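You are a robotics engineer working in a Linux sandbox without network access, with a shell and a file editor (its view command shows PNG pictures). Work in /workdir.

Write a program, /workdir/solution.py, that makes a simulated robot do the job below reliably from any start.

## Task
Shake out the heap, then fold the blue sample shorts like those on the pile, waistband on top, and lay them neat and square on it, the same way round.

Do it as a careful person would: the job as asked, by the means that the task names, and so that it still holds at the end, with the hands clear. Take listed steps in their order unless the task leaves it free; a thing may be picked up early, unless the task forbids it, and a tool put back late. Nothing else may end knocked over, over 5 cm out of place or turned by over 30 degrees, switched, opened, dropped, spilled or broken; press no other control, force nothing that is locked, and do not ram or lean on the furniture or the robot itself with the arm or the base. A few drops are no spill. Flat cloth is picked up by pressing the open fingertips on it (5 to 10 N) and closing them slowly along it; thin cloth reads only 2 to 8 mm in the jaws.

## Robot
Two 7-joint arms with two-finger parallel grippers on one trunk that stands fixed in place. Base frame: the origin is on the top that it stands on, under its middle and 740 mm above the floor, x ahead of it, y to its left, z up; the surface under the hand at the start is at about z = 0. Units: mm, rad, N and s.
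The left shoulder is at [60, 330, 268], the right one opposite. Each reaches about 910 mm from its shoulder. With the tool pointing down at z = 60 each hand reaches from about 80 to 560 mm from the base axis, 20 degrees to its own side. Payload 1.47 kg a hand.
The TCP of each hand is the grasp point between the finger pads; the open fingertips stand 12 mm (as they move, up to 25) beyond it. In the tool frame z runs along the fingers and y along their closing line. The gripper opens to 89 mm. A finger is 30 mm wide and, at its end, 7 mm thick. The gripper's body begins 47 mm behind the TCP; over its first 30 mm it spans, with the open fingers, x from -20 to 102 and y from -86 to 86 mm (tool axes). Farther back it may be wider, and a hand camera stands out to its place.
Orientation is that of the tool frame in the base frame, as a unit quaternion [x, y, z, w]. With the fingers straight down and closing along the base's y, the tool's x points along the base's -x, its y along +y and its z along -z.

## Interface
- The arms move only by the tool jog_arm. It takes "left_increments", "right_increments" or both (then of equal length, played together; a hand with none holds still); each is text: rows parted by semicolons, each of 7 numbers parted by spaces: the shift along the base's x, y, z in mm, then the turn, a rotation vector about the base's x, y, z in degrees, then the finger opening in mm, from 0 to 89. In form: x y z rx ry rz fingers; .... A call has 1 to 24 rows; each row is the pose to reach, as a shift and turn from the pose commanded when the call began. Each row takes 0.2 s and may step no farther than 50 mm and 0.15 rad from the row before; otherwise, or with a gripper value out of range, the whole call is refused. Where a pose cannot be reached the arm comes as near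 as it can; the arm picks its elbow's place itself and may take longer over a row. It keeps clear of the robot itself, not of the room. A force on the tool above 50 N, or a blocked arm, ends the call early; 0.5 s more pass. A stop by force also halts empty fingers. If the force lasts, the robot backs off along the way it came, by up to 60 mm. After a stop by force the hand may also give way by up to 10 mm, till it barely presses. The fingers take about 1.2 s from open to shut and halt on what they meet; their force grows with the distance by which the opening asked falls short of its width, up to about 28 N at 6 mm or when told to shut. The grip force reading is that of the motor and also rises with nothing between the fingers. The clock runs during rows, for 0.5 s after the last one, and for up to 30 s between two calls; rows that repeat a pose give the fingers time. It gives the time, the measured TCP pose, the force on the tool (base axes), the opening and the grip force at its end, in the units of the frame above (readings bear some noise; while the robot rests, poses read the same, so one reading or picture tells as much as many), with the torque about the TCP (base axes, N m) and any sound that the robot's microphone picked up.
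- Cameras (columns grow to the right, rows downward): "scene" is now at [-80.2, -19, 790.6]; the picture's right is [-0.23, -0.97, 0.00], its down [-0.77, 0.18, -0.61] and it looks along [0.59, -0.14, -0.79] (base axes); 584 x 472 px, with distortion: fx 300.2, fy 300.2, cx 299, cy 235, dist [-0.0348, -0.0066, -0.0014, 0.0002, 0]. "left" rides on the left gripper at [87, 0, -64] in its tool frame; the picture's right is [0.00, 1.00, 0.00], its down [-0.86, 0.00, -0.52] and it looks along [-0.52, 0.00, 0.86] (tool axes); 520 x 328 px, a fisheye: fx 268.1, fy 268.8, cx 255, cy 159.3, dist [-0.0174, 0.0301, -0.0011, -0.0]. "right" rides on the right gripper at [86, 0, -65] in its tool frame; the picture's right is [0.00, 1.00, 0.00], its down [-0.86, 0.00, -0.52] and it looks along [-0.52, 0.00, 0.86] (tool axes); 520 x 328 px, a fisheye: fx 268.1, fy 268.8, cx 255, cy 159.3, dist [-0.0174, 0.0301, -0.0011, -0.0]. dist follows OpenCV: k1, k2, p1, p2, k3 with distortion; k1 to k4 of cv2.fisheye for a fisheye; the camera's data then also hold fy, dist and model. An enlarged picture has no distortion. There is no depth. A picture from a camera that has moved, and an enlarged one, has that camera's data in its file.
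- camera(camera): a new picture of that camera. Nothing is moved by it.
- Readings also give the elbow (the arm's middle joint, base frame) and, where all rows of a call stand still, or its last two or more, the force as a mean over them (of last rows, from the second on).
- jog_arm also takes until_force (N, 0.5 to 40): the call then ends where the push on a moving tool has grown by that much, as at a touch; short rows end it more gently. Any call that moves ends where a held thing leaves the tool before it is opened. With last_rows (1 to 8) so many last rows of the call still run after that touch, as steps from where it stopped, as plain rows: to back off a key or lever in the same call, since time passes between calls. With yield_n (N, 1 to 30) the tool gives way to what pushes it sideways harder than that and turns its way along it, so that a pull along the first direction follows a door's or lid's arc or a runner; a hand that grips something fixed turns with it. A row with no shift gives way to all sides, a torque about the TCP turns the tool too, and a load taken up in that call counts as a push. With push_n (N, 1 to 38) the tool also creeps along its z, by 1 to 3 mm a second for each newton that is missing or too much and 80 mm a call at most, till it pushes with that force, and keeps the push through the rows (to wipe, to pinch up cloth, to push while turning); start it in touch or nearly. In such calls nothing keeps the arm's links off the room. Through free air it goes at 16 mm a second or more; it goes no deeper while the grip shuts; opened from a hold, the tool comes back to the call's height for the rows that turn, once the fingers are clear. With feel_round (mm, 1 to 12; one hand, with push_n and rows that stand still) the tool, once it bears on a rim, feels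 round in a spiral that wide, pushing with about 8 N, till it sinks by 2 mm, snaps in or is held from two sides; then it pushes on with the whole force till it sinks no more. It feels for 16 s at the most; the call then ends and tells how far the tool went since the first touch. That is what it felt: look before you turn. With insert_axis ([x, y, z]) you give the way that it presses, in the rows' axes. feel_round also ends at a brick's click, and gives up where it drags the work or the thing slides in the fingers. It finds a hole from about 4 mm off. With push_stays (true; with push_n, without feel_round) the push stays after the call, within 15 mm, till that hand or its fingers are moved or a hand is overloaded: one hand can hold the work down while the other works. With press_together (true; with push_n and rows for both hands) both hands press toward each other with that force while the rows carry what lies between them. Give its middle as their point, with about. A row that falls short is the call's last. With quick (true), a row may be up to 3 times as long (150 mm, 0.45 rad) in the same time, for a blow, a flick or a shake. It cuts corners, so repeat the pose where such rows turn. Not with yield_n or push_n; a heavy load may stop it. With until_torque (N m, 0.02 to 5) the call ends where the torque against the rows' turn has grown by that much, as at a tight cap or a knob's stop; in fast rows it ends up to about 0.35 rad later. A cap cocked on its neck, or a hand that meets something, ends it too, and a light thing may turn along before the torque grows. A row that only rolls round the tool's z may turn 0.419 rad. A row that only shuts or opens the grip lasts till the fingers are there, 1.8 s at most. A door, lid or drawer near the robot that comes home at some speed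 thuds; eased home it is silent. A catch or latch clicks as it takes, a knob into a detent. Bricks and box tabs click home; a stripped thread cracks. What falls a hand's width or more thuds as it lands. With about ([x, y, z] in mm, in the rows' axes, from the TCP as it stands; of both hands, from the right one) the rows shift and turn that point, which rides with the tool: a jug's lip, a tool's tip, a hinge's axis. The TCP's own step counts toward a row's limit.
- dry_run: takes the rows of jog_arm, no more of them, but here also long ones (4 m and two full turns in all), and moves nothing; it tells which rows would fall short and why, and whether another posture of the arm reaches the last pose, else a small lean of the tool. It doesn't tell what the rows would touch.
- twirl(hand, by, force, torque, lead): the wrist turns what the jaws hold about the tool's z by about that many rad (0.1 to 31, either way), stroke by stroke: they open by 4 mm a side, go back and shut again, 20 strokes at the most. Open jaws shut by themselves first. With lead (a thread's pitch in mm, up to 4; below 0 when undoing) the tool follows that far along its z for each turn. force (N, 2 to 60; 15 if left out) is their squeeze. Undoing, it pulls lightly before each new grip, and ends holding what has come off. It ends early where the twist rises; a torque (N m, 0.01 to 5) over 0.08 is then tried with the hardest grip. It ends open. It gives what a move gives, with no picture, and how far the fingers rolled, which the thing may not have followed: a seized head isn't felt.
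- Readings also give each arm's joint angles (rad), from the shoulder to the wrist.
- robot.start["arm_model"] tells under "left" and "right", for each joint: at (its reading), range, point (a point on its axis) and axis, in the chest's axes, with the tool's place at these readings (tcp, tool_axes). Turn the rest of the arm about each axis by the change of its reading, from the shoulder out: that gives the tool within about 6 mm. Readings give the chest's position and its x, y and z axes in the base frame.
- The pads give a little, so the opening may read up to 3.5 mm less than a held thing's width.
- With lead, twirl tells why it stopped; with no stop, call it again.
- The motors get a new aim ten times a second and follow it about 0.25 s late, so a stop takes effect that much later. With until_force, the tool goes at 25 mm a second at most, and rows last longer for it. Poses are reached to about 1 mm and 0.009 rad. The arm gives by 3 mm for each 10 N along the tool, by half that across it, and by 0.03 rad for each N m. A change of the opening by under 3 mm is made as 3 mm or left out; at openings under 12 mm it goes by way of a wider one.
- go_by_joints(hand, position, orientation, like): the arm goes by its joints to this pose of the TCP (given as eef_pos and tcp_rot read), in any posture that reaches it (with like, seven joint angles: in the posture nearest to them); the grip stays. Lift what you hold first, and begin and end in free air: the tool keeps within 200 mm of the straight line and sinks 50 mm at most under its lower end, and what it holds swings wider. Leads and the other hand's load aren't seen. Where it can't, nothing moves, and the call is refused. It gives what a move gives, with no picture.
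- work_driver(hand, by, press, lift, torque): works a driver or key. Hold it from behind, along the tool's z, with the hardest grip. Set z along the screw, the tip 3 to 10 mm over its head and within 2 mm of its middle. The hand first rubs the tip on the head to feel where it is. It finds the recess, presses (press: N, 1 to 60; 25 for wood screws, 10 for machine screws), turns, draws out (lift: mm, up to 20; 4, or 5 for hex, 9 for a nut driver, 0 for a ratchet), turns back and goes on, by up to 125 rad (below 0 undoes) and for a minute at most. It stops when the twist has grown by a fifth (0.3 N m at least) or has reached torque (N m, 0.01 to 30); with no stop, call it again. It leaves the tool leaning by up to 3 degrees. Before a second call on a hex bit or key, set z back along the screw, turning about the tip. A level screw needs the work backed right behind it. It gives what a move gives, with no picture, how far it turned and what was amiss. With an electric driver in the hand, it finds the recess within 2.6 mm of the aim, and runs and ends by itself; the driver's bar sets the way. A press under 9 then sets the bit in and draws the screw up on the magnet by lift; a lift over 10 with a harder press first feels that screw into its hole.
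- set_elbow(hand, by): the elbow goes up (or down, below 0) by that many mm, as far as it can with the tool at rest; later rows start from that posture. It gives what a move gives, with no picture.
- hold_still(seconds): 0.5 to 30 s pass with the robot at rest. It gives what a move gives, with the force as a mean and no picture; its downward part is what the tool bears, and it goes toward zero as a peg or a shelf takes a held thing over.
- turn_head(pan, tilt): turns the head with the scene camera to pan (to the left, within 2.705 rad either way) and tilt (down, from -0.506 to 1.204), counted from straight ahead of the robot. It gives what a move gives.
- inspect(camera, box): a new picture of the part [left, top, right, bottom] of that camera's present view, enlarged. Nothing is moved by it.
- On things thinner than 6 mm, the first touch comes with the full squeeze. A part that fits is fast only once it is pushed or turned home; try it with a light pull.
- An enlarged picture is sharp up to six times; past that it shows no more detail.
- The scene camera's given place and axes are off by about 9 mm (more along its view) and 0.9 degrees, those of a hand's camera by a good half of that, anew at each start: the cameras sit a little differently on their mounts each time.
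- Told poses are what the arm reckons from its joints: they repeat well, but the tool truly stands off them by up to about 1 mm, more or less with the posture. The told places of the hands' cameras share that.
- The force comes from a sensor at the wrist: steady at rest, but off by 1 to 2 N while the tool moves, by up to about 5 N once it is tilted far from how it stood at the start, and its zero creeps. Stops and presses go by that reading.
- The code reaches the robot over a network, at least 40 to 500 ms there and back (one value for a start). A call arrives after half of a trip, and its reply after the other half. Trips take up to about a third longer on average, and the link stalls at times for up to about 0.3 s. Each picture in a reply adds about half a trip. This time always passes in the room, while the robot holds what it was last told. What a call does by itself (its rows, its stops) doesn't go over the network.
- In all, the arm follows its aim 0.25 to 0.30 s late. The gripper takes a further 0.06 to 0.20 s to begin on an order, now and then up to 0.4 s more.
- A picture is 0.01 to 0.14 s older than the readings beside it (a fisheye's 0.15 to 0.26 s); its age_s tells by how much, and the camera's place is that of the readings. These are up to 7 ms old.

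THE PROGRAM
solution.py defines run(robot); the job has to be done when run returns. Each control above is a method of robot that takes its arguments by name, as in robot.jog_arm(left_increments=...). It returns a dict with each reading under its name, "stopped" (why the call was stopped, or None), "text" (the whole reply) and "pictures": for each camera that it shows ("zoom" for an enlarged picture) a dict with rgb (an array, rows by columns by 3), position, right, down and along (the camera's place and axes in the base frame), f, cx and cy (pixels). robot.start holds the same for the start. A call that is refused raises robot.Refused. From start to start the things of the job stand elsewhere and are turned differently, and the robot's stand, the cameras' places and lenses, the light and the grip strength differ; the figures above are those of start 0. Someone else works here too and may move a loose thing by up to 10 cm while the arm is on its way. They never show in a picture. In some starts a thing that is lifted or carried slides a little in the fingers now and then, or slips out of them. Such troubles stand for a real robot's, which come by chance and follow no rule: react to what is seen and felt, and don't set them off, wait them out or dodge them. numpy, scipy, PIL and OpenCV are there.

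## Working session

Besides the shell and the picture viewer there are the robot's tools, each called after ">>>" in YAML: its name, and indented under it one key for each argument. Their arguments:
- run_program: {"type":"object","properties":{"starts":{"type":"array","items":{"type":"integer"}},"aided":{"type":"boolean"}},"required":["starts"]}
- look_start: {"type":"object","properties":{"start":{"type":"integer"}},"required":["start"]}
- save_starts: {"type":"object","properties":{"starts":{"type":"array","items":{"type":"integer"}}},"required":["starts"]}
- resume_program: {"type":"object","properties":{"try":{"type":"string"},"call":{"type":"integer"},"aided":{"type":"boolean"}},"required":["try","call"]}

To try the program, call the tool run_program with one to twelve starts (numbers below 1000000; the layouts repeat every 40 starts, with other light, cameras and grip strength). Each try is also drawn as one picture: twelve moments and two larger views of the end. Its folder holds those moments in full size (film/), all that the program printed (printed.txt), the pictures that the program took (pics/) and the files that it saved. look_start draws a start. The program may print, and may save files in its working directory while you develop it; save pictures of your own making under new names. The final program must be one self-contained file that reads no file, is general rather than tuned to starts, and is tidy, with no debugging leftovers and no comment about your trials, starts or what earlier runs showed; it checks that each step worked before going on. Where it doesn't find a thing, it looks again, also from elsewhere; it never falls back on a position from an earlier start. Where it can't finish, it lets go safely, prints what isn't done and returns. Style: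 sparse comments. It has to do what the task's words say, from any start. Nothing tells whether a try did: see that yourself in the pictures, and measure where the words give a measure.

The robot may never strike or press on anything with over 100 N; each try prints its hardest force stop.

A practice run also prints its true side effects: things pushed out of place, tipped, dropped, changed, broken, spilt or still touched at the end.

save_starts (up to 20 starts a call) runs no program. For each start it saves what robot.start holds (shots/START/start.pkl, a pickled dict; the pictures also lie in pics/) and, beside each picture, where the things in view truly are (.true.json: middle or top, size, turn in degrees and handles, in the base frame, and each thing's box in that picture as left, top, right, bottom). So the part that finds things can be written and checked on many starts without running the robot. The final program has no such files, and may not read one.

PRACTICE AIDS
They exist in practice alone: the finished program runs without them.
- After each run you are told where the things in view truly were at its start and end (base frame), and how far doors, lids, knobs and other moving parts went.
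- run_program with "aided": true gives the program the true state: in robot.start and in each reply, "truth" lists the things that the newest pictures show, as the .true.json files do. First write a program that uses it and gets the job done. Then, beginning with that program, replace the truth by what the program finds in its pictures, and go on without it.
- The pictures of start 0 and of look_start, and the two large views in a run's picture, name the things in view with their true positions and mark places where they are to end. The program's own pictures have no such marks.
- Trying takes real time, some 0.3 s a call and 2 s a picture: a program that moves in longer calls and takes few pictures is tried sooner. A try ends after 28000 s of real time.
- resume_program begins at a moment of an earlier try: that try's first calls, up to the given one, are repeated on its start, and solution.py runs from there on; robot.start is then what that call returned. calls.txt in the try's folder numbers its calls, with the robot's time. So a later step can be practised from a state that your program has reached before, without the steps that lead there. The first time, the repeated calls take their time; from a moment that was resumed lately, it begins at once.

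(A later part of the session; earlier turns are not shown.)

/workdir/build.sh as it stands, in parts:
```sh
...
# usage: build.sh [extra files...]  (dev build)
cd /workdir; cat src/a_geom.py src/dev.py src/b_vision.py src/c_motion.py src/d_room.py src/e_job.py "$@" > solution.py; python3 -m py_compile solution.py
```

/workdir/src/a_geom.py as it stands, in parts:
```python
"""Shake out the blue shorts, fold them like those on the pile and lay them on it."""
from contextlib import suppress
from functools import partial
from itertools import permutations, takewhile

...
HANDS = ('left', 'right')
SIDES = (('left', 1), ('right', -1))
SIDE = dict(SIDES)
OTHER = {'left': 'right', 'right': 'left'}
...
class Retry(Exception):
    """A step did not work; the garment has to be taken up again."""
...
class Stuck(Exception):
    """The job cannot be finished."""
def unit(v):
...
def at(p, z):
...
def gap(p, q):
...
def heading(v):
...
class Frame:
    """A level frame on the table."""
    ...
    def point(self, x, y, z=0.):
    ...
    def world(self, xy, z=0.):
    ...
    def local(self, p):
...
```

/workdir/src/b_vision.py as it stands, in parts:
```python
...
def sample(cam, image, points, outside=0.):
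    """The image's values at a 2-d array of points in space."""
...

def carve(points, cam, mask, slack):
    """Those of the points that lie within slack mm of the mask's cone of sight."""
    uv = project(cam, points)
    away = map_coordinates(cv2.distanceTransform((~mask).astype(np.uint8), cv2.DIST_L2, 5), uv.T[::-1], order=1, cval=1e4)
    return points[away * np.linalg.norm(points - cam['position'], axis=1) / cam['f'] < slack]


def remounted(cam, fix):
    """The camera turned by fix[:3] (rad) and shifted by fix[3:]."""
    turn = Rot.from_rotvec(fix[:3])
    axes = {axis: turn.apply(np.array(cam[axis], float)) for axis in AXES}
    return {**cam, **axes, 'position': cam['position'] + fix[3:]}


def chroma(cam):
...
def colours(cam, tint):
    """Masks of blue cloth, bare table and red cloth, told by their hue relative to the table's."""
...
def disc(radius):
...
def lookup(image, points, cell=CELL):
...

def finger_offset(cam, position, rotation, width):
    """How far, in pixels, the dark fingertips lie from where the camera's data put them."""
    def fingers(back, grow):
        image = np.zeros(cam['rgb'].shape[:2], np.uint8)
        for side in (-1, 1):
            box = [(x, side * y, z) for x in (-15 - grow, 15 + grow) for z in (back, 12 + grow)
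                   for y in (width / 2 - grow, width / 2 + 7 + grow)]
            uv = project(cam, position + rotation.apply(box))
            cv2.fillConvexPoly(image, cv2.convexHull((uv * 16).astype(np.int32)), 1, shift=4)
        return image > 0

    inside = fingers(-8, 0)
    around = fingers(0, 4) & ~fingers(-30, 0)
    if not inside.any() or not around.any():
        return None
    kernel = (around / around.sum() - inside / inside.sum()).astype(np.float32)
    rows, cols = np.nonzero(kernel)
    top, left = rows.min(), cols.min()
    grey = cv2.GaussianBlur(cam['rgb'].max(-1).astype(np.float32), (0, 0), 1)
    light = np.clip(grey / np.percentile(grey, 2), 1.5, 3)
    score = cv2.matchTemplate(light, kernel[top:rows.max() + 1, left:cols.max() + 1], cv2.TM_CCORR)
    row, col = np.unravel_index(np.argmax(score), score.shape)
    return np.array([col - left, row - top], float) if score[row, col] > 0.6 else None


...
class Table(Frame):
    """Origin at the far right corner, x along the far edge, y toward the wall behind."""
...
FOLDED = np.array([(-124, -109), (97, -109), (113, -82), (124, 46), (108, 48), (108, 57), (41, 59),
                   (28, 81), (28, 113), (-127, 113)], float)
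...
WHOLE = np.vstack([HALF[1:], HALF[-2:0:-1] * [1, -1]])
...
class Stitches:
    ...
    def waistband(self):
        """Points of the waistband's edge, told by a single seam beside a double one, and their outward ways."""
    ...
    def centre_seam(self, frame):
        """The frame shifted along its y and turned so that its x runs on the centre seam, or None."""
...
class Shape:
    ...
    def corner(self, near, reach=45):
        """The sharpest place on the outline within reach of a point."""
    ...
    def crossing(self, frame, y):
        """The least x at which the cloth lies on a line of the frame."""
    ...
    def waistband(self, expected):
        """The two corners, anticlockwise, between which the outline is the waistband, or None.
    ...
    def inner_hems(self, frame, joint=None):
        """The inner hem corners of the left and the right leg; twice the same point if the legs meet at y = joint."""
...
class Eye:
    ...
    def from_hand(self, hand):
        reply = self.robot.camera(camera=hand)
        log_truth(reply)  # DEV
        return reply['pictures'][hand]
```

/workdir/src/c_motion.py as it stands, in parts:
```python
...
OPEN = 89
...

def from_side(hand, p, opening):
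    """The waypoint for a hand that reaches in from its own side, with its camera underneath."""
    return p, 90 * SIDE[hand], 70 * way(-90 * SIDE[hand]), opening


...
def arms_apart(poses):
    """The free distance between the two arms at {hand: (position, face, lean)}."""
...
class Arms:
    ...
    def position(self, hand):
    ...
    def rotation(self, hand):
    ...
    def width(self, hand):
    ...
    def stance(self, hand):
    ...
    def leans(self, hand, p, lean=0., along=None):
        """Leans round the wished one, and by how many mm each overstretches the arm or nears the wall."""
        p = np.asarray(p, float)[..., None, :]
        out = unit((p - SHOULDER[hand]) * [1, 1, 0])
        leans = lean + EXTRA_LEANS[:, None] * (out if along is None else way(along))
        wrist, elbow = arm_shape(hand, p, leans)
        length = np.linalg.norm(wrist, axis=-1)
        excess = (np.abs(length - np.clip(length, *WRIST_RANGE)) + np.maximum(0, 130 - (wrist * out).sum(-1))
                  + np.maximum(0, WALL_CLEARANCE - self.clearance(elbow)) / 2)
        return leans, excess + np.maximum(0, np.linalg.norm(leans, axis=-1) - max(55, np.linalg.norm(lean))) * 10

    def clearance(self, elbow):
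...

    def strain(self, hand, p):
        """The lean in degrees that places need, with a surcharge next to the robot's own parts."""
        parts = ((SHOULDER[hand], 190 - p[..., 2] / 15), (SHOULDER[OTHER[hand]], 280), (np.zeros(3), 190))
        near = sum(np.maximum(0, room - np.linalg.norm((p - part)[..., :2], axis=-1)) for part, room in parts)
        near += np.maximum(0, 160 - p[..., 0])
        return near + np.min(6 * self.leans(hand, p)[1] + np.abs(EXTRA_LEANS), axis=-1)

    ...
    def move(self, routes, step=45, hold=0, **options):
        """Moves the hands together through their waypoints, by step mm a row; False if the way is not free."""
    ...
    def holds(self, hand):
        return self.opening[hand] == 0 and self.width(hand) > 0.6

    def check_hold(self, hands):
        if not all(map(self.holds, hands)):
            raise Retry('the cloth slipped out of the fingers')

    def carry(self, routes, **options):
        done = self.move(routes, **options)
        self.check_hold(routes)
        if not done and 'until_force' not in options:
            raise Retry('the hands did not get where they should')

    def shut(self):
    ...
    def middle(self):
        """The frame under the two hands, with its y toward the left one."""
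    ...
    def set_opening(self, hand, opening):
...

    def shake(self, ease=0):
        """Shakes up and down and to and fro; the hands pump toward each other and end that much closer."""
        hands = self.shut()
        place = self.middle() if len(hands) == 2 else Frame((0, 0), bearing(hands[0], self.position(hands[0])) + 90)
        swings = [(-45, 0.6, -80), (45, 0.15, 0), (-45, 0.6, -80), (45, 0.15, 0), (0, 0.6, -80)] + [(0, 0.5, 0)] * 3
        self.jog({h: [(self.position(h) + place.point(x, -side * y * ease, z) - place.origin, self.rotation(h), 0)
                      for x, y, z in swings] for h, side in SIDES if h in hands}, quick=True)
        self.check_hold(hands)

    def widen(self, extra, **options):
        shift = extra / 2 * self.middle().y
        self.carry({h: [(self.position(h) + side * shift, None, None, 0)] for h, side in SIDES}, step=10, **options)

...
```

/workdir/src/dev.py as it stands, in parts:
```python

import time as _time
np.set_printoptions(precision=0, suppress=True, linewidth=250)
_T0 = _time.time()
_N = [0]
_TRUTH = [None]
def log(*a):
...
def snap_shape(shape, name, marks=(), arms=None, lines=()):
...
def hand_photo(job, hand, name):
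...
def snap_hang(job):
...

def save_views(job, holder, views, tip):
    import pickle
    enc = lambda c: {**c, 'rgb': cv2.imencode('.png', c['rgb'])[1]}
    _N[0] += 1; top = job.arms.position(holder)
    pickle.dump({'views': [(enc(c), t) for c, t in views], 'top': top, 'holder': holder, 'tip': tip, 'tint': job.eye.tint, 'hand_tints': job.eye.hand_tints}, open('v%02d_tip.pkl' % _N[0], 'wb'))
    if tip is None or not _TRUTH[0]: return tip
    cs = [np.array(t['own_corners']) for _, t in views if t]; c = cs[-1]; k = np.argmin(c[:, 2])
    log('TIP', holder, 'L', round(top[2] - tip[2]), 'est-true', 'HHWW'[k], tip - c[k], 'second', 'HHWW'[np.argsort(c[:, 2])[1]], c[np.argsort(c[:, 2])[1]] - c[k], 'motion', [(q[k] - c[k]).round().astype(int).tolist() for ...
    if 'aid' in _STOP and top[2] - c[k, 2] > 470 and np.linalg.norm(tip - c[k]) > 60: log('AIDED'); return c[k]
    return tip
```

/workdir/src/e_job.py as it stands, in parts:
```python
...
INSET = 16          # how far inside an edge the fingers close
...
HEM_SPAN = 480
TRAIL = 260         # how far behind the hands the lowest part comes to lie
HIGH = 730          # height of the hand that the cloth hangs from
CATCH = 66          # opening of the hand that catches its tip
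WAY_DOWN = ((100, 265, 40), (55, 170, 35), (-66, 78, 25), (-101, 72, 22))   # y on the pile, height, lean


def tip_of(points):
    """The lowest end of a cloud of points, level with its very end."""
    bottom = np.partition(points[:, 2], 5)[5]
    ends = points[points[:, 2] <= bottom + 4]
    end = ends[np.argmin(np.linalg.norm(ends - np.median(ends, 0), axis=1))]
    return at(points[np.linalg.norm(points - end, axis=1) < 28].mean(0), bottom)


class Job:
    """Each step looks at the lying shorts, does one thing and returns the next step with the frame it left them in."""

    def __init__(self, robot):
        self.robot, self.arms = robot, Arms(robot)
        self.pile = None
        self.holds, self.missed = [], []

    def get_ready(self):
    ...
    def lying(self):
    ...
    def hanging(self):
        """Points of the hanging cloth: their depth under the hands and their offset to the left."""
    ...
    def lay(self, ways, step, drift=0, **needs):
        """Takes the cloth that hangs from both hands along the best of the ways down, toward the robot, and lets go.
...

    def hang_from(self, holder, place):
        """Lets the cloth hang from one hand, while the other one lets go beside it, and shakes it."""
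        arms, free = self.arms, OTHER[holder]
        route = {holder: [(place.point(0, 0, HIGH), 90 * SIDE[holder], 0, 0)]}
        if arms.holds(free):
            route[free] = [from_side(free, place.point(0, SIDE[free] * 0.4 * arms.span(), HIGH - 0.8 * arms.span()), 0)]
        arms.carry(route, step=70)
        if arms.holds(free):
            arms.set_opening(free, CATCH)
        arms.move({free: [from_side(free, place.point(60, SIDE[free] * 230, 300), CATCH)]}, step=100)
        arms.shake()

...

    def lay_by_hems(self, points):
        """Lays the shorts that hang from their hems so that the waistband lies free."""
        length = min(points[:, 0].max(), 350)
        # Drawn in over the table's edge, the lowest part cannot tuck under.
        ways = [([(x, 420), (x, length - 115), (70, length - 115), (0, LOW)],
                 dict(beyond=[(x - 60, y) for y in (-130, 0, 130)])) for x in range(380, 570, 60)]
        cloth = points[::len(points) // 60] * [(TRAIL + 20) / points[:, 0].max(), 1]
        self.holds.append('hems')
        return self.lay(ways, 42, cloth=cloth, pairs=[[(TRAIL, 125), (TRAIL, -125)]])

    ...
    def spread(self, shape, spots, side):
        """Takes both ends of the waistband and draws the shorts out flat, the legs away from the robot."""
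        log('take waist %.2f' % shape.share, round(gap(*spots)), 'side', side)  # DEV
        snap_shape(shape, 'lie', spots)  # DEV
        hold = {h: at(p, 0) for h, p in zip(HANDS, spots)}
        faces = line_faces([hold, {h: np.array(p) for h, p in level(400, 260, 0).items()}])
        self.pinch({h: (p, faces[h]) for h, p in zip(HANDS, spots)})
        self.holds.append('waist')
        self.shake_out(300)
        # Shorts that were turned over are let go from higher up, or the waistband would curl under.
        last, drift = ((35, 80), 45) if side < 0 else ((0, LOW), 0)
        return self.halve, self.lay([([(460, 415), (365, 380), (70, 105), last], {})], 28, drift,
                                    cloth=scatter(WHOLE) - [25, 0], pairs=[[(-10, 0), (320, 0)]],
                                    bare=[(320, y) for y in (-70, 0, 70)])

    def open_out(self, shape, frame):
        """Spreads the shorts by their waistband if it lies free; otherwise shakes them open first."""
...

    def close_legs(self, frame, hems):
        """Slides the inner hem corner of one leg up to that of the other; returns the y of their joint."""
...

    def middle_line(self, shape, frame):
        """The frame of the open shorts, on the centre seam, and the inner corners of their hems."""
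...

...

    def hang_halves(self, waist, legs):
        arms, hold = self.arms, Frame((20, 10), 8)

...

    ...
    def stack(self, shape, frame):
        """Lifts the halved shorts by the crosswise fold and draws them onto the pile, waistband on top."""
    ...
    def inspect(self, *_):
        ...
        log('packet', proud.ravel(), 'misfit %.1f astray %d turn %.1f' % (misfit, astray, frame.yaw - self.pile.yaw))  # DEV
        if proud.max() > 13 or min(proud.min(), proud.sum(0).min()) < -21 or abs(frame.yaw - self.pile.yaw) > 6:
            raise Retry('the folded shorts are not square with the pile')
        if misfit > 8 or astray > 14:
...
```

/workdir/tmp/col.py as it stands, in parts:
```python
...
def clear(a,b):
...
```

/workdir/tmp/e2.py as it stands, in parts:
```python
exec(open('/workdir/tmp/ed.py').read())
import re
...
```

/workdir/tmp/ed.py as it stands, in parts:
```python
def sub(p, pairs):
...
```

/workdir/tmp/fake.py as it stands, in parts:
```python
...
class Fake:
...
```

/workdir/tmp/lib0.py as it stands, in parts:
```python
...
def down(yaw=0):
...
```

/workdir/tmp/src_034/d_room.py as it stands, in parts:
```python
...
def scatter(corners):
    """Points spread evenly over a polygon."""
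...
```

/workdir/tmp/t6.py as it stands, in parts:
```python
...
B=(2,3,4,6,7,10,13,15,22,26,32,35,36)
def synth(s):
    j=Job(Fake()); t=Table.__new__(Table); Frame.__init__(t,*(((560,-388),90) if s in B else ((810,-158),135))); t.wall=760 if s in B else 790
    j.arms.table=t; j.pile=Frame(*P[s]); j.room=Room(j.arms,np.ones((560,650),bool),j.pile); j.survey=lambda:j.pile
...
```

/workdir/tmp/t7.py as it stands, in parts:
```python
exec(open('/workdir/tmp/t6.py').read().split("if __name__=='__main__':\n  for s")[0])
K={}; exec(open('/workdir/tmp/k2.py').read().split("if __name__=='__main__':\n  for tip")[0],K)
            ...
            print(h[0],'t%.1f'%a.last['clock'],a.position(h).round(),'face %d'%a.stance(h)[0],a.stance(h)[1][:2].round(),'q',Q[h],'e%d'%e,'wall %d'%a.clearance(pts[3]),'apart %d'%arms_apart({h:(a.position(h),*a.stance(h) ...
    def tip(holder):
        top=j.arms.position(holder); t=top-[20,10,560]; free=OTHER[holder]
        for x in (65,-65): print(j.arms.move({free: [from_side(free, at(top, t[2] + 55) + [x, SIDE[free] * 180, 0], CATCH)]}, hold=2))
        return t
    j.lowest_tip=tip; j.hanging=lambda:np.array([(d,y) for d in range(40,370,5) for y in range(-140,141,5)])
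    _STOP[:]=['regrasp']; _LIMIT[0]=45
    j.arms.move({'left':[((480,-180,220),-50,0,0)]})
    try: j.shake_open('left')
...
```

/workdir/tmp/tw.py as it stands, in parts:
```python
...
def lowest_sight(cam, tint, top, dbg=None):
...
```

```bash
cd /workdir && cp -r src tmp/src_035 && cat > tmp/e3.py <<'EOF'
exec(open('/workdir/tmp/ed.py').read())
import re
def cut(p, a, b, new):
    s=open(p).read(); i=s.index(a); j=s.index(b,i); open(p,'w').write(s[:i]+new+s[j:])
cut('src/b_vision.py','def carve(','def remounted(','')
sub('src/b_vision.py',[('def finger_offset(','''def lowest_sight(cam, tint, top):
    """The lowest end of what hangs from top, seen by a hand's camera from the side and put in the plane y = top's.

    In the shade its hue fades, but it is much darker than the room behind it."""
    drop, x = np.mgrid[-130:110:1., -200:201:1.]
    plane = np.dstack([top[0] + x, top[1] + 0 * x, cam['position'][2] - drop])
    grey = cv2.GaussianBlur(np.log(cam['rgb'].sum(-1, dtype=np.float32) + 10), (0, 0), 1)
    behind = cv2.morphologyEx(grey, cv2.MORPH_CLOSE, np.ones((121, 121)))
    shaded = (grey < behind - 0.65) & (chroma(cam)[..., 0] - tint[0] < 0.4)
    blue, dark = (sample(cam, mask, plane) > 0.5 for mask in (colours(cam, tint)[0], shaded))
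    mask = cv2.morphologyEx((blue | dark & (drop < 35)).astype(np.uint8), cv2.MORPH_OPEN, disc(5))
    count, labels = cv2.connectedComponents(mask)
    votes = np.bincount(labels[blue & (np.abs(x) < 110) & (drop < -40)], minlength=count)
    votes[0] = 0
    if votes.max() < 100:
        return None
    cloth = (votes > 0.2 * votes.max())[labels]
    bottom = drop[cloth].max()
    ends = cv2.connectedComponents((cloth & (drop > bottom - 9)).astype(np.uint8))[1]
    return at(plane[ends == ends[cloth & (drop == bottom)][0]].mean(0), cam['position'][2] - bottom)


def meeting_point(rays):
    """The point nearest to lines given as (point, direction)."""
    across = [np.eye(3) - np.outer(direction, direction) for _, direction in rays]
    return np.linalg.solve(sum(across), sum(a @ point for a, (point, _) in zip(across, rays)))


def finger_offset('''),
('''        return reply['pictures'][hand]''','''        return reply['pictures'][hand]

    def sight_tip(self, hand, top):
        """The place of a hand's camera, and the middle of the swing of the hanging tip that it sees, or None."""
        sights = []
        for _ in range(4):
            cam = self.from_hand(hand)
            sights.append(lowest_sight(cam, self.hand_tints[hand], top))
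            _VIEWS.append((cam, _TRUTH[0], sights[-1]))  # DEV
            if sights[-1] is None:
                return cam['position'], None
            if abs(sights[0][2] - cam['position'][2]) > 22:
                break
            time.sleep(0.08)
        return cam['position'], (np.min(sights, 0) + np.max(sights, 0) + np.mean(sights, 0)) / 3''')])
sub('src/a_geom.py',[('from contextlib','import time\nfrom contextlib'),('from functools import partial\n','')])
sub('src/c_motion.py',[
('''        return leans, excess + np.maximum(0, np.linalg.norm(leans, axis=-1) - max(55, np.linalg.norm(lean))) * 10
''','''        most = np.maximum(55 + np.maximum(0, p[..., 2] - 600) / 8, np.linalg.norm(lean))
        return leans, excess + np.maximum(0, np.linalg.norm(leans, axis=-1) - most) * 10
'''),
('self.width(hand) > 0.6','self.width(hand) > 1'),
('''    def check_hold(self, hands):
        if not all(map(self.holds, hands)):''','''    def check_hold(self):
        if not all(map(self.holds, self.shut())):'''),
('        self.check_hold(routes)\n','        self.check_hold()\n'),
('def from_side(hand, p, opening):','def from_side(hand, p, opening=OPEN):'),
('def strain(self, hand, p):','def strain(self, hand, p, lean=0.):'),
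('self.leans(hand, p)[1] + np.abs','self.leans(hand, p, lean)[1] + np.abs'),
])
cut('src/c_motion.py','    def shake(self','    def widen(','''    def shake(self, sway=45, ease=0):
        """Shakes up and down and to and fro; the hands pump toward each other and end closer by ease."""
        place = self.middle()
        swings = [(-sway, 0.6, -80), (sway, 0.15, 0)] * 2 + [(0, 0.6, -80), (0, 0.5, 0)]
        self.move({h: [(self.position(h) + place.point(x, -SIDE[h] * y * ease, z) - place.origin, None, None, 0)
                       for x, y, z in swings] for h in self.shut()}, step=145, hold=2)
        self.check_hold()

''')
cut('src/e_job.py','def tip_of(','class Job','')
sub('src/e_job.py',[('''HIGH = 730          # height of the hand that the cloth hangs from
CATCH = 66          # opening of the hand that catches its tip
''','''HIGH = 750          # height of the hand that the cloth hangs from
VIEWS = (130, -40)  # how far ahead of the hanging cloth the free hand looks at its tip
''')])
cut('src/e_job.py','    def hang_from(','    def lay_by_hems(','''    def hang_place(self):
        """A place well inside the table over which both arms can pass the cloth between them."""
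        places = np.stack(np.mgrid[330:560:10., -220:60:10., :1], -1).reshape(-1, 3)
        cost = 3 * np.maximum(0, 150 - lookup(self.room.top, places))
        for hand, side in SIDES:
            poses = [((0, 0, HIGH), 0), ((0, 130, 620), 0), ((0, 240, 520), 0), ((-45, 240, 440), 0)]
            poses += [((x, 185, z), from_side(hand, None)[2]) for x in VIEWS for z in (260, 520)]
            cost += sum(self.arms.strain(hand, places + np.multiply(p, (1, side, 1)), lean) for p, lean in poses) / 4
        log('hang place', places[np.argmin(cost)], cost.min())  # DEV
        return places[np.argmin(cost)]

    def hand_over(self, holder, top, length):
        """Raises one hand while the other sinks beneath it and lets go, so that the cloth hardly swings."""
        arms, free = self.arms, OTHER[holder]
        release = top + [0, SIDE[free] * 0.22 * length, -0.9 * length]
        arms.carry({holder: [(top, 90 * SIDE[holder], 0, 0)], free: [from_side(free, release, 0)]}, step=60)
        arms.set_opening(free, 50)
        arms.carry({free: [from_side(free, release + [30, SIDE[free] * 100, -20])]})

    def lowest_tip(self, holder, length):
        """Where the hanging cloth ends, as the free hand's camera sees it from two places level with it."""
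        arms, free = self.arms, OTHER[holder]
        top = arms.position(holder)
        z, rays = top[2] - length, []
        for _ in range(8):
            z = np.clip(z, HIGH - 590, HIGH - 200)
            arms.carry({free: [from_side(free, at(top, z + 60) + [VIEWS[len(rays)], SIDE[free] * 185, 0])]}, hold=1)
            eye, sight = self.eye.sight_tip(free, top)
            if sight is not None and abs(sight[2] - eye[2]) < 25:
                rays.append((eye, unit(sight - eye)))
            z = z + 110 if sight is None else sight[2]
            if len(rays) == 2:
                tip, rays = meeting_point(rays), []
                save_views(self, holder, tip)  # DEV
                if gap(tip, top) < 140:
                    return tip
        save_views(self, holder, None)  # DEV
        raise Retry('the tip of the hanging shorts cannot be seen')

    def catch_tip(self, holder, length):
        """Takes the lowest tip of the hanging cloth with the free hand, from below; returns how far down it was."""
        arms, free = self.arms, OTHER[holder]
        for rise in (17, 22, 28):
            tip = self.lowest_tip(holder, length)
            route = [from_side(free, tip + [0, SIDE[free] * y, z]) for y, z in ((110, -25), (-7, -28), (-7, rise))]
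            arms.carry({free: route}, step=42, hold=1)
            hand_photo(self, free, 'at')  # DEV
            arms.set_opening(free, 0)
            log('CATCH', rise, 'w', arms.width(free), 'g', arms.last[free + '_grip_force'])  # DEV
            length = np.linalg.norm(arms.position(holder) - arms.position(free))
            if arms.holds(free):
                return length
            arms.carry({free: route[::-1]})
        raise Retry('the hanging tip could not be caught')

    def shake_open(self, holder):
        """Passes the cloth from hand to hand by its lowest tip, till it hangs from both outer hem corners.

        Hung by any corner, a hem corner is lowest."""
        arms, place, free = self.arms, self.hang_place(), OTHER[holder]
        arms.carry({holder: [(at(place, HIGH), 90 * SIDE[holder], 0, 0)]}, step=70)
        arms.shake(sway=0)
        arms.carry({free: [from_side(free, place + [VIEWS[0], SIDE[free] * 260, 380])]}, step=100)
        expected = 400
        for _ in range(6):
            snap_hang(self)  # DEV
            length = self.catch_tip(holder, expected)
            span = min(0.88 * length, HEM_SPAN)
            arms.carry({h: [(place + [0, side * span / 2, 520], 90 * side, 0, 0)] for h, side in SIDES}, step=60)
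            arms.shake()
            snap_hang(self)  # DEV
            points = self.hanging()
            bottom = [points[np.abs(points[:, 1] - y) < 8, 0].max(initial=0) for y in np.linspace(-0.23, 0.23, 5) * span]
            log('BOTTOM', round(length), bottom)  # DEV
            if length > 490 and min(bottom) > 255:
                return points
            if min(bottom) == 0:
                raise Retry('the shorts do not hang between the hands')
            if arms.last['clock'] > _LIMIT[0]: raise Stuck('time')  # DEV
            holder, expected = OTHER[holder], 535
            self.hand_over(holder, at(place, HIGH), length)
        raise Retry('the shorts do not open')

''')
cut('src/dev.py','def save_views','    if \'aid\' in _STOP','''_VIEWS = []
def save_views(job, holder, tip):
    import pickle
    enc = lambda c: {**c, 'rgb': cv2.imencode('.jpg', c['rgb'], [1, 96])[1]}
    _N[0] += 1; top = job.arms.position(holder); views = _VIEWS[:]; _VIEWS.clear()
    pickle.dump({'views': [(enc(c), t) for c, t, s in views], 'sights': [s for c, t, s in views], 'top': top, 'holder': holder, 'tip': tip, 'tint': job.eye.tint, 'hand_tints': job.eye.hand_tints}, open('v%02d_tip.pkl' % _N[0], 'wb'))
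    if tip is None or not _TRUTH[0]: return log('TIP', tip)
    cs = [np.array(t['own_corners']) for _, t, s in views if t][-8:]
    if not cs: return
    c = np.mean(cs, 0); k = np.argmin(c[:, 2])
    log('TIP', holder, 'views', len(views), 'L', round(top[2] - tip[2]), 'est-true', 'HHWW'[k], tip - c[k], 'off', (c[k] - top)[:2], 'second', 'HHWW'[np.argsort(c[:, 2])[1]], c[np.argsort(c[:, 2])[1]] - c[k], 'swing', np.ptp(np.array(cs)[:, k], axis=0))
''')
s=open('src/dev.py').read(); open('src/dev.py','w').write(s[:s.index("    if 'aid' in _STOP")])
EOF
python3 tmp/e3.py && ./build.sh && cat tmp/off.py tmp/pol.py | head -40; cat tmp/kin.py | head -30
```

```text
import sys,glob,json,os,pickle
src=''.join(open('/workdir/src/'+f).read() for f in ('a_geom.py','dev.py','b_vision.py','c_motion.py','d_room.py','e_job.py'))
exec(src)
def log(*a): print(*a)
def load(p):
    c={k:(np.array(v) if isinstance(v,list) else v) for k,v in json.load(open(p[:-4]+'.json')).items()}; c['rgb']=cv2.imread(p)[:,:,::-1]; return c
def loadv(p):
    c=pickle.load(open(p,'rb')); c['rgb']=cv2.imdecode(c['rgb'],1); return c
def calib(s,use=(0,1,3,4,5)):
    fs=sorted(glob.glob(f'/workdir/runs/012_start{s}/pics/*zoom.png')); lg=json.load(open(f'/workdir/runs/012_start{s}/log.json')); S=[]
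    for i,(f,(h,p,q,w)) in enumerate(zip(fs,lg)):
        if i not in use: continue
        c=load(f); p=np.array(p); R=Rot.from_quat(q); o=finger_offset(c,p,R,w)
        if o is not None: S.append((c,p+R.apply([0,0,6]),project(c,p+R.apply([0,0,6]))+o))
    return mount_error(S)
def fake(s):
    class R: start=None
    j=Job(R); sc=remounted(load(sorted(glob.glob(f'/workdir/runs/012_start{s}/pics/*scene.png'))[-1]),calib(s))
    class E:
        tint=table_colour(sc)
        whole=staticmethod(lambda:sc)
    j.eye=E; j.survey(); j.sc=sc; return j
exec(open('/workdir/tmp/st.py').read().split("if __name__")[0])
import builtins
def jobof(folder):
    class R: start=None
    j=Job(R); d=pickle.load(open(folder+'/job.pkl','rb'))
    class E:
        tint=d['tint']; told=d['told']; whole=staticmethod(lambda:d['cam'])
    j.eye=E; globals()['save_job']=lambda j:None; j.survey(); return j
if  __name__=='__main__':
  for folder in sorted(glob.glob('/workdir/runs/'+sys.argv[1])):
    _l=log; log=lambda *a:None; j=jobof(folder); log=_l; out=[]
    for f in sorted(glob.glob(folder+'/v*_lie.pkl')):
        sh=get(f); C=np.array([to_map(sh,p) for p in sh.truth['own_corners']])
        log=lambda *a:None; pair,spots=j.choose_hold(sh); log=_l
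        d=np.linalg.norm(spots[:,None]-C,axis=-1)
        out.append('%s %.2f %s len %d'%(f[-11:-8],sh.share,' '.join('HHWW'[k.argmin()]+'%d'%k.min() for k in d),gap(*sh.edge[pair])))
    print(folder[-8:],' | '.join(out))
import numpy as np, pickle
from scipy.spatial.transform import Rotation as Rot
from scipy.optimize import least_squares
M=pickle.load(open('/workdir/shots/0/start.pkl','rb'))['arm_model']
def fk(h,q):
    m=M[h]; R=Rot.identity(); t=np.zeros(3); pts=[]
    for i in range(7):
        p=np.array(m['point'][i]); a=np.array(m['axis'][i]); a=a/np.linalg.norm(a)
        pts.append(R.apply(p)+t+[0,0,268])
        r=Rot.from_rotvec(a*(q[i]-m['at'][i]))
        t=R.apply(p-r.apply(p))+t; R=R*r
    return R.apply(m['tcp'])+t+[0,0,268], R*Rot.from_matrix(np.array(m['tool_axes']).T), np.array(pts)
def tool(yaw,az=0,tilt=0):
    a=np.radians(az)
    return Rot.from_rotvec(np.radians(tilt)*np.array([np.sin(a),-np.cos(a),0]))*Rot.from_euler('z',yaw,degrees=True)*Rot.from_quat([0,1,0,0])
SH={'left':np.array([60,330]),'right':np.array([60,-330])}
def azi(h,p): d=np.array(p[:2])-SH[h]; return np.degrees(np.arctan2(d[1],d[0]))
def ik(h,p,R):
    q0=np.array([np.radians(azi(h,p))*(1 if h=='right' else -1),0,0,1.5,0,1.0,0])
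    def f(q):
        P,Q,_=fk(h,q); return np.r_[P-p,(Q*R.inv()).as_rotvec()*300,q[2]*2]
    rg=np.array(M[h]['range']); r=least_squares(f,q0,bounds=(rg[:,0],rg[:,1]))
    return r.x,np.linalg.norm(r.fun[:6]),fk(h,r.x)[2]
if __name__=='__main__':
    np.set_printoptions(precision=2,suppress=True)
    for h,p,t in [('right',[400,-500,350],0),('right',[450,-150,10],0),('right',[200,-150,10],0),('right',[430,-130,700],45),('right',[430,-130,700],60),('right',[430,-130,780],90),('right',[430,-130,180],90),('right',[520,-130,180],90),('right',[330,-150,180],90),('right',[330,-150,700],45),('right',[330,-150,400],0),
       ('left',[430,-130,180],90),('left',[430,-130,780],90),('left',[430,-130,700],70),('left',[520,-130,780],90),('left',[550,-300,10],30),('left',[550,-200,10],0),('left',[400,400,350],0)]:
        a=azi(h,p); q,e,pts=ik(h,np.array(p,float),tool(a+180,a,t))
        print(h,p,t,'err %.1f'%e,q,'elbow',pts[3].round(),'wrist',pts[5].round())
```

```bash
cd /workdir && cat > tmp/e4.py <<'EOF'
exec(open('/workdir/tmp/ed.py').read())
def cut(p, a, b, new):
    s=open(p).read(); i=s.index(a); j=s.index(b,i); open(p,'w').write(s[:i]+new+s[j:])
cut('src/e_job.py','''        return self.halve, self.lay([([(460''','    def open_out(','''        ways = [([(x, 420), (x, 290), (290, 290), (70, 105), last], dict(beyond=[(x - 60, y) for y in (-150, 0, 150)]))
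                for x in range(430, 560, 40)]
        return self.halve, self.lay(ways, 30, drift, cloth=scatter(WHOLE) - [25, 0], pairs=[[(-10, 0), (320, 0)]],
                                    bare=[(320, y) for y in (-70, 0, 70)])

''')
cut('src/e_job.py','    def middle_line(','    def hang_halves(','''    def waist_frame(self, shape, frame):
        """The frame of the open shorts, by the corners of their waistband."""
        left, right = (shape.corner(frame.point(-15, y), 70) for y in (145, -145))
        log('band', round(gap(left, right)))  # DEV
        if gap(left, right) < 255:
            raise Retry('the waistband does not lie straight')
        return Frame((left + right) / 2, heading(left - right) - 90)

    def halve(self, shape, frame):
        """Lifts the open shorts by their middle line, so that the halves hang together, and lays them down."""
        snap_shape(shape, 'open', lines=[frame.world(WHOLE)])  # DEV
        frame, joint = self.waist_frame(shape, frame), None
        if shape.share < 0.85:
            raise Retry('the shorts do not lie flat')
        for slides in range(4):
            frame = shape.stitches.centre_seam(frame) or frame
            frame = Frame(frame.point(shape.crossing(frame, 0), 0), frame.yaw)
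            hems = shape.inner_hems(frame, joint)
            x, y = frame.local(hems).T
            snap_shape(shape, 'legs', hems, lines=[frame.world(WHOLE)])  # DEV
            log('hems', x, y)  # DEV
            if x.min() < 300 or x.max() < 330 or np.abs(y).max() > 130:
                raise Retry('the legs do not lie flat')
            if 'halve' in _STOP: return None, None  # DEV
            if gap(*hems) < 26:
                break
            if slides == 3:
                raise Retry('the legs do not stay together')
            joint = self.close_legs(frame, hems)
            shape = self.lying()
        top = frame.local(shape.waist)
        top = top[(np.abs(top) < [45, 30]).all(1), 0]
        waist = frame.point(INSET + max(0, np.median(top) if len(top) > 9 else 0), 0)
        back = Frame(frame.point(400, y.mean()), frame.yaw + 180)
        hem = min(x.min(), *(400 - shape.crossing(back, side) for side in (-28, 28)))
        log('hem', round(hem))  # DEV
        return self.stack, self.hang_halves(waist, frame.point(hem - 26, y.mean()))

''')
sub('src/e_job.py',[('''        if proud.max() > 13 or min(proud.min(), proud.sum(0).min()) < -21 or abs(frame.yaw - self.pile.yaw) > 6:
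''','''        short = np.ptp(FOLDED, axis=0) - np.ptp(xy, axis=0)
        if proud.max() > 13 or max(-proud.min(), *short) > 21 or abs(frame.yaw - self.pile.yaw) > 6:
''')])
sub('tmp/t6.py',[('''def synth(s):
    j=Job(Fake()); t=Table.__new__(Table); Frame.__init__(t,*(((560,-388),90) if s in B else ((810,-158),135))); t.wall=760 if s in B else 790''','''ST={0:(810,-158,790),1:(847,-121,795),2:(776,-122,791)}
def synth(s):
    k,s=divmod(s,100)
    j=Job(Fake()); t=Table.__new__(Table); Frame.__init__(t,*(((560,-388),90) if s in B else (ST[k][:2],135))); t.wall=760 if s in B else ST[k][2]''')])
sub('tmp/t7.py',[('''    def tip(holder):
        top=j.arms.position(holder); t=top-[20,10,560]; free=OTHER[holder]
        for x in (65,-65): print(j.arms.move({free: [from_side(free, at(top, t[2] + 55) + [x, SIDE[free] * 180, 0], CATCH)]}, hold=2))
        return t
    j.lowest_tip=tip; j.hanging=lambda:np.array([(d,y) for d in range(40,370,5) for y in range(-140,141,5)])
    _STOP[:]=['regrasp']; _LIMIT[0]=45
''','''    Ls=[230,480,560,500,400]
    def sight(hand,top):
        cam=j.arms.position(hand)+j.arms.rotation(hand).apply([87,0,-64]); t=top-[20,10,Ls[0]]; p=cam+(t-cam)*(top[1]-cam[1])/(t[1]-cam[1])
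        return cam,(p if p[2]-cam[2]<90 else None)
    class E: sight_tip=staticmethod(sight)
    def hanging(): Ls.pop(0); return np.array([(d,y) for d in range(40,250,5) for y in range(-140,141,5)])
    j.eye=E; j.hanging=hanging; save_views=lambda *a:None
    _LIMIT[0]=62
''')])
EOF
python3 tmp/e4.py && ./build.sh && grep -h "^table" runs/03[3-5]_start*/log.txt | awk '{print $2,$3,$4,$5,$6,$7,$8}' | sort | uniq | head -50; python3 tmp/t7.py 105 | cut -c1-150
```

```text
[ 556. -386. 0.] 90.0 756.0 pile
[ 556. -390. 0.] 89.5 758.8696613955742 pile
[ 558. -386. 0.] 90.0 758.0 pile
[ 560. -386. 0.] 90.0 759.9999999999999 pile
[ 560. -388. 0.] 90.0 760.0 pile
[ 560. -390. 0.] 90.0 759.9999999999999 pile
[ 560. -390. 0.] 90.0 760.0 pile
[ 562. -386. 0.] 90.0 761.9999999999999 pile
[ 562. -388. 0.] 90.0 761.9999999999999 pile
[ 562. -388. 0.] 90.0 762.0 pile
[ 775. -123. 0.] 135.0 789.1311678041873 pile
[ 776. -122. 0.] 135.0 790.5453813665603 pile
[ 777. -123. 0.] 135.0 790.5453813665604 pile
[ 807. -155. 0.] 135.0 790.5453813665603 pile
[ 807. -159. 0.] 135.0 787.7169542418143 pile
[ 808. -158. 0.] 135.0 790.5453813665604 pile
[ 809. -153. 0.] 135.0 801.8590898655451 pile
[ 809. -157. 0.] 135.0 796.2022356160527 pile
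[ 810. -156. 0.] 135.0 793.3738084913065 pile
[ 810. -158. 0.] 135.0 790.5453813665604 pile
[ 810. -158. 0.] 135.0 790.5453813665605 pile
[ 811. -157. 0.] 135.0 787.7169542418142 pile
[ 811. -159. 0.] 135.0 789.1311678041874 pile
[ 812. -158. 0.] 135.0 790.5453813665604 pile
[ 812. -158. 0.] 135.0 794.7880220536797 pile
[ 845. -123. 0.] 135.0 789.1311678041873 pile
[ 845. -123. 0.] 135.0 790.5453813665604 pile
[ 847. -123. 0.] 135.0 794.7880220536796 pile
[ 849. -118. 0.] 135.5 794.2186050016192 pile
[ 851. -121. 0.] 135.0 794.7880220536797 pile
l t3.4 [ 480. -180.  220.] face -49 [ 1. -1.] q [ 0.9  0.7  0.   1.1 -0.   1.3  0. ] e0 wall 535 apart 152
hang place [460.  50.   0.] 74.56120953729717
l t5.8 [460.  50. 750.] face 90 [ 45. -32.] q [ 0.6 -0.2  0.   1.1 -0.   1.2  2.2] e0 wall 558 apart 425
l t8.0 [460.  50. 750.] face 90 [ 45. -32.] q [ 0.6 -0.2  0.   1.1 -0.   1.2  2.2] e0 wall 558 apart 425
r t9.8 [ 590. -210.  380.] face -89 [-0. 70.] q [-0.2  0.2  0.   1.7  1.2  1.6  1.2] e0 wall 157 apart 432
r t11.0 [ 590. -135.  410.] face -89 [-0. 70.] q [-0.1  0.2  0.   1.7  1.2  1.5  1.3] e0 wall 162 apart 388
r t12.4 [ 590. -135.  520.] face -89 [-0. 70.] q [-0.1  0.2  0.   1.4  1.2  1.6  1.5] e0 wall 162 apart 317
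r t13.6 [ 590. -135.  582.] face -89 [-0. 70.] q [-0.1  0.3  0.   1.2  1.2  1.7  1.7] e0 wall 172 apart 286
r t15.2 [ 420. -135.  580.] face -89 [-22.  58.] q [-0.1 -0.   0.   1.4  1.1  2.1  1.9] e0 wall 119 apart 237
r t17.6 [440.  47. 537.] face -89 [-15.  55.] q [0.4 0.  0.  1.5 1.  1.5 2. ] e0 wall 143 apart 130
r t18.4 [440.  47. 537.] face -89 [-15.  55.] q [0.4 0.  0.  1.5 1.  1.5 2. ] e0 wall 143 apart 130
CATCH 17 w 4 g 20
l t20.0 [460. 144. 520.] face 90 [ 1. -1.] q [ 0.4  0.1 -0.   1.1 -0.   2.   2. ] e0 wall 583 apart 104
r t20.0 [460. -44. 520.] face -89 [7. 5.] q [0.6 0.1 0.  1.1 0.  1.8 2.2] e0 wall 178 apart 104
l t22.2 [460. 144. 520.] face 89 [ 7. -3.] q [ 0.4 -0.   0.   1.3 -0.   1.8  2. ] e0 wall 570 apart 103
r t22.2 [460. -44. 520.] face -89 [9. 3.] q [ 0.6  0.1 -0.   1.1 -0.1  1.8  2.2] e0 wall 179 apart 103
BOTTOM 214 [np.int64(245), np.int64(245), np.int64(245), np.int64(245), np.int64(245)]
r t23.8 [460.  50. 750.] face -89 [43. 41.] q [ 0.8 -0.   0.   1.   0.   1.1  2.3] e0 wall 140 apart 160
l t23.8 [460.  97. 557.] face 90 [  0. -70.] q [ 0.  -0.2 -0.   1.8  1.2  1.6  1.6] e0 wall 544 apart 160
l t24.6 [460.  97. 557.] face 90 [  0. -70.] q [ 0.  -0.2 -0.   1.8  1.2  1.6  1.6] e0 wall 544 apart 160
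l t25.8 [490. 197. 537.] face 90 [  0. -70.] q [-0.3 -0.1 -0.   1.7  1.2  1.8  1.4] e0 wall 576 apart 250
l t28.0 [590. 235. 275.] face 90 [  0. -70.] q [-0.3  0.4 -0.   1.8  1.1  1.6  0.9] e0 wall 690 apart 370
l t29.2 [590. 235. 328.] face 90 [  0. -70.] q [-0.3  0.3  0.   1.7  1.1  1.6  1. ] e0 wall 677 apart 369
l t30.8 [420. 235. 330.] face 90 [  0. -70.] q [-0.4 -0.2 -0.   2.3  1.1  1.7  0.9] e0 wall 547 apart 387
l t33.2 [440.  33. 287.] face 90 [  0. -70.] q [ 0.2 -0.1  0.   2.4  1.4  1.2  1. ] e0 wall 563 apart 354
l t34.0 [440.  33. 287.] face 90 [  0. -70.] q [ 0.2 -0.1  0.   2.4  1.4  1.2  1. ] e0 wall 563 apart 354
CATCH 17 w 4 g 20
l t35.8 [460. 254. 520.] face 90 [0. 0.] q [ 0.2 -0.   0.   1.2 -0.   2.   1.8] e0 wall 583 apart 309
r t35.8 [ 460. -154.  520.] face -90 [1. 1.] q [ 0.4  0.1 -0.   1.1  0.   2.   2. ] e0 wall 157 apart 309
l t38.0 [460. 254. 520.] face 90 [ 3. -0.] q [ 0.2 -0.1  0.   1.3 -0.   1.9  1.8] e0 wall 573 apart 300
r t38.0 [ 460. -154.  520.] face -89 [ 3. -2.] q [ 0.5  0.1 -0.   1.1 -0.1  2.   2. ] e0 wall 158 apart 300
BOTTOM 464 [np.int64(245), np.int64(245), np.int64(245), np.int64(245), np.int64(245)]
l t39.8 [460.  50. 750.] face 89 [ 45. -32.] q [ 0.6 -0.2  0.   1.1 -0.   1.2  2.2] e0 wall 558 apart 351
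r t39.8 [460. -52. 333.] face -90 [-21.  55.] q [ 0.2  0.1 -0.   1.9  1.   1.5  1.5] e0 wall 145 apart 351
r t40.6 [460. -52. 333.] face -90 [-21.  55.] q [ 0.2  0.1 -0.   1.9  1.   1.5  1.5] e0 wall 145 apart 351
r t41.8 [ 490. -152.  313.] face -89 [-15.  64.] q [-0.1  0.1 -0.   2.   1.   1.6  1.2] e0 wall 143 apart 415
r t43.2 [ 590. -135.  275.] face -89 [-0. 70.] q [-0.   0.3  0.   1.9  1.3  1.4  1. ] e0 wall 185 apart 422
r t44.2 [ 590. -135.  249.] face -89 [-0. 70.] q [-0.   0.4 -0.   1.9  1.3  1.4  0.9] e0 wall 192 apart 421
r t45.8 [ 420. -135.  250.] face -89 [-26.  56.] q [-0.   0.1  0.   2.1  0.9  1.6  1.2] e0 wall 141 apart 412
r t48.6 [440.  47. 207.] face -90 [ 0. 70.] q [0.5 0.1 0.  2.3 1.7 1.  0.8] e0 wall 171 apart 374
r t49.4 [440.  47. 207.] face -90 [ 0. 70.] q [0.5 0.1 0.  2.3 1.7 1.  0.8] e0 wall 171 apart 374
CATCH 17 w 4 g 20
l t51.6 [460. 289. 520.] face 89 [-0.  0.] q [ 0.1 -0.  -0.   1.2 -0.   2.   1.7] e0 wall 582 apart 378
r t51.6 [ 460. -189.  520.] face -90 [ 0. -0.] q [0.3 0.  0.  1.1 0.  2.  1.9] e0 wall 149 apart 378
l t53.8 [460. 289. 520.] face 89 [ 3. -0.] q [ 0.1 -0.1  0.   1.3 -0.   1.9  1.7] e0 wall 571 apart 365
r t53.8 [ 460. -189.  520.] face -90 [-0. -3.] q [ 0.4  0.1 -0.   1.1 -0.1  2.   1.9] e0 wall 159 apart 365
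BOTTOM 543 [np.int64(245), np.int64(245), np.int64(245), np.int64(245), np.int64(245)]
r t55.6 [460.  50. 750.] face -89 [43. 41.] q [ 0.8 -0.   0.   1.   0.   1.1  2.3] e0 wall 140 apart 375
l t55.6 [460. 170. 261.] face 90 [  0. -70.] q [-0.2 -0.  -0.   2.3  1.2  1.5  0.8] e0 wall 590 apart 375
l t56.4 [460. 170. 261.] face 90 [  0. -70.] q [-0.2 -0.  -0.   2.3  1.2  1.5  0.8] e0 wall 590 apart 375
l t57.6 [490. 270. 241.] face 90 [  0. -70.] q [-0.4  0.2 -0.   2.1  1.1  1.6  0.8] e0 wall 650 apart 381
l t59.0 [590. 235. 275.] face 90 [  0. -70.] q [-0.3  0.4  0.   1.8  1.1  1.6  0.9] e0 wall 690 apart 370
l t60.0 [590. 235. 309.] face 90 [  0. -70.] q [-0.3  0.3  0.   1.7  1.1  1.6  1. ] e0 wall 682 apart 369
l t61.6 [420. 235. 310.] face 90 [  0. -70.] q [-0.4 -0.2 -0.   2.3  1.1  1.7  0.9] e0 wall 554 apart 389
l t64.0 [440.  33. 267.] face 90 [  0. -70.] q [ 0.2 -0.1  0.   2.4  1.5  1.2  0.9] e0 wall 568 apart 352
l t64.8 [440.  33. 267.] face 90 [  0. -70.] q [ 0.2 -0.1  0.   2.4  1.5  1.2  0.9] e0 wall 568 apart 352
CATCH 17 w 4 g 20
l t66.6 [460. 263. 520.] face 90 [0. 0.] q [ 0.2 -0.   0.   1.2 -0.   2.   1.7] e0 wall 582 apart 325
r t66.6 [ 460. -163.  520.] face -90 [-0.  0.] q [ 0.4  0.1 -0.   1.1  0.   2.   2. ] e0 wall 161 apart 325
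l t68.8 [460. 263. 520.] face 90 [ 3. -0.] q [ 0.2 -0.1  0.   1.3 -0.   1.9  1.7] e0 wall 572 apart 315
r t68.8 [ 460. -163.  520.] face -90 [ 1. -3.] q [ 0.4  0.1 -0.   1.1 -0.1  2.   2. ] e0 wall 162 apart 315
BOTTOM 484 [np.int64(245), np.int64(245), np.int64(245), np.int64(245), np.int64(245)]
time
```

```bash
cd /workdir && for s in 5 205 3 22; do python3 tmp/t7.py $s > tmp/o; grep -E "hang place|BLOCK|time|did not" tmp/o; grep -oE "wall [0-9]+" tmp/o | sort -k2 -n | head -1;  grep -oE "apart -?[0-9]+" tmp/o | sort -k2 -n | head -1; grep -oE " e[0-9]+ " tmp/o | sort -u | tr '\n' ' '; echo; done
cat > tmp/t8.py <<'EOF'
exec(open('/workdir/tmp/t6.py').read().split("if __name__=='__main__':\n  for s")[0])
import time as T
for s in [int(a) for a in sys.argv[1:]]:
    j=synth(s); out=[]; log=lambda *a:out.append(' '.join(map(str,a))[:60]) if a[0][:5] in('BLOCK','arran','lay') else None
    mins=[]
    def log_jog(a,g): mins.append((arms_apart({h:(a.position(h),*a.stance(h)) for h in HANDS}),max(np.linalg.norm(a.stance(h)[1]) for h in HANDS),a.position('right')[1]))
    t0=T.time()
    try:
        pl=j.hang_place()
        j.arms.move({h: [(pl + [0, side * 240, 520], 90 * side, 0, 0)] for h, side in SIDES}); mins.clear()
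        f=j.lay_by_hems(np.array([(d,y) for d in range(40,370,5) for y in range(-170,171,5)]))
        out.append('\n   ')
        j.spread(None,np.array([f.point(TRAIL-24,y)[:2] for y in (125,-125)]),-1)
    except Retry as e: out.append('RETRY '+str(e))
    m=np.array(mins); print(s,' | '.join(out),'apart %d lean %d ry %d'%(m[:,0].min(),m[:,1].max(),m[:,2].min()),'%.1fs'%(T.time()-t0))
EOF
python3 tmp/t8.py 0 5 105 205 9 109 209 19 219 39 239 30 230 2 3 4 7 15 22 35
```

```text
bash: tmp/o: Is a directory
grep: tmp/o: Is a directory
grep: tmp/o: Is a directory
grep: tmp/o: Is a directory
grep: tmp/o: Is a directory
bash: tmp/o: Is a directory
grep: tmp/o: Is a directory
grep: tmp/o: Is a directory
grep: tmp/o: Is a directory
grep: tmp/o: Is a directory
bash: tmp/o: Is a directory
grep: tmp/o: Is a directory
grep: tmp/o: Is a directory
grep: tmp/o: Is a directory
grep: tmp/o: Is a directory
bash: tmp/o: Is a directory
grep: tmp/o: Is a directory
grep: tmp/o: Is a directory
grep: tmp/o: Is a directory
grep: tmp/o: Is a directory
Traceback (most recent call last):
  File "/workdir/tmp/t8.py", line 13, in <module>
    j.spread(None,np.array([f.point(TRAIL-24,y)[:2] for y in (125,-125)]),-1)
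    ~~~~~~~~^^^^^^^^^^^^^^^^^^^^^^^^^^^^^^^^^^^^^^^^^^^^^^^^^^^^^^^^^^^^^^^^^
  File "<string>", line 1380, in spread
AttributeError: 'NoneType' object has no attribute 'share'
```

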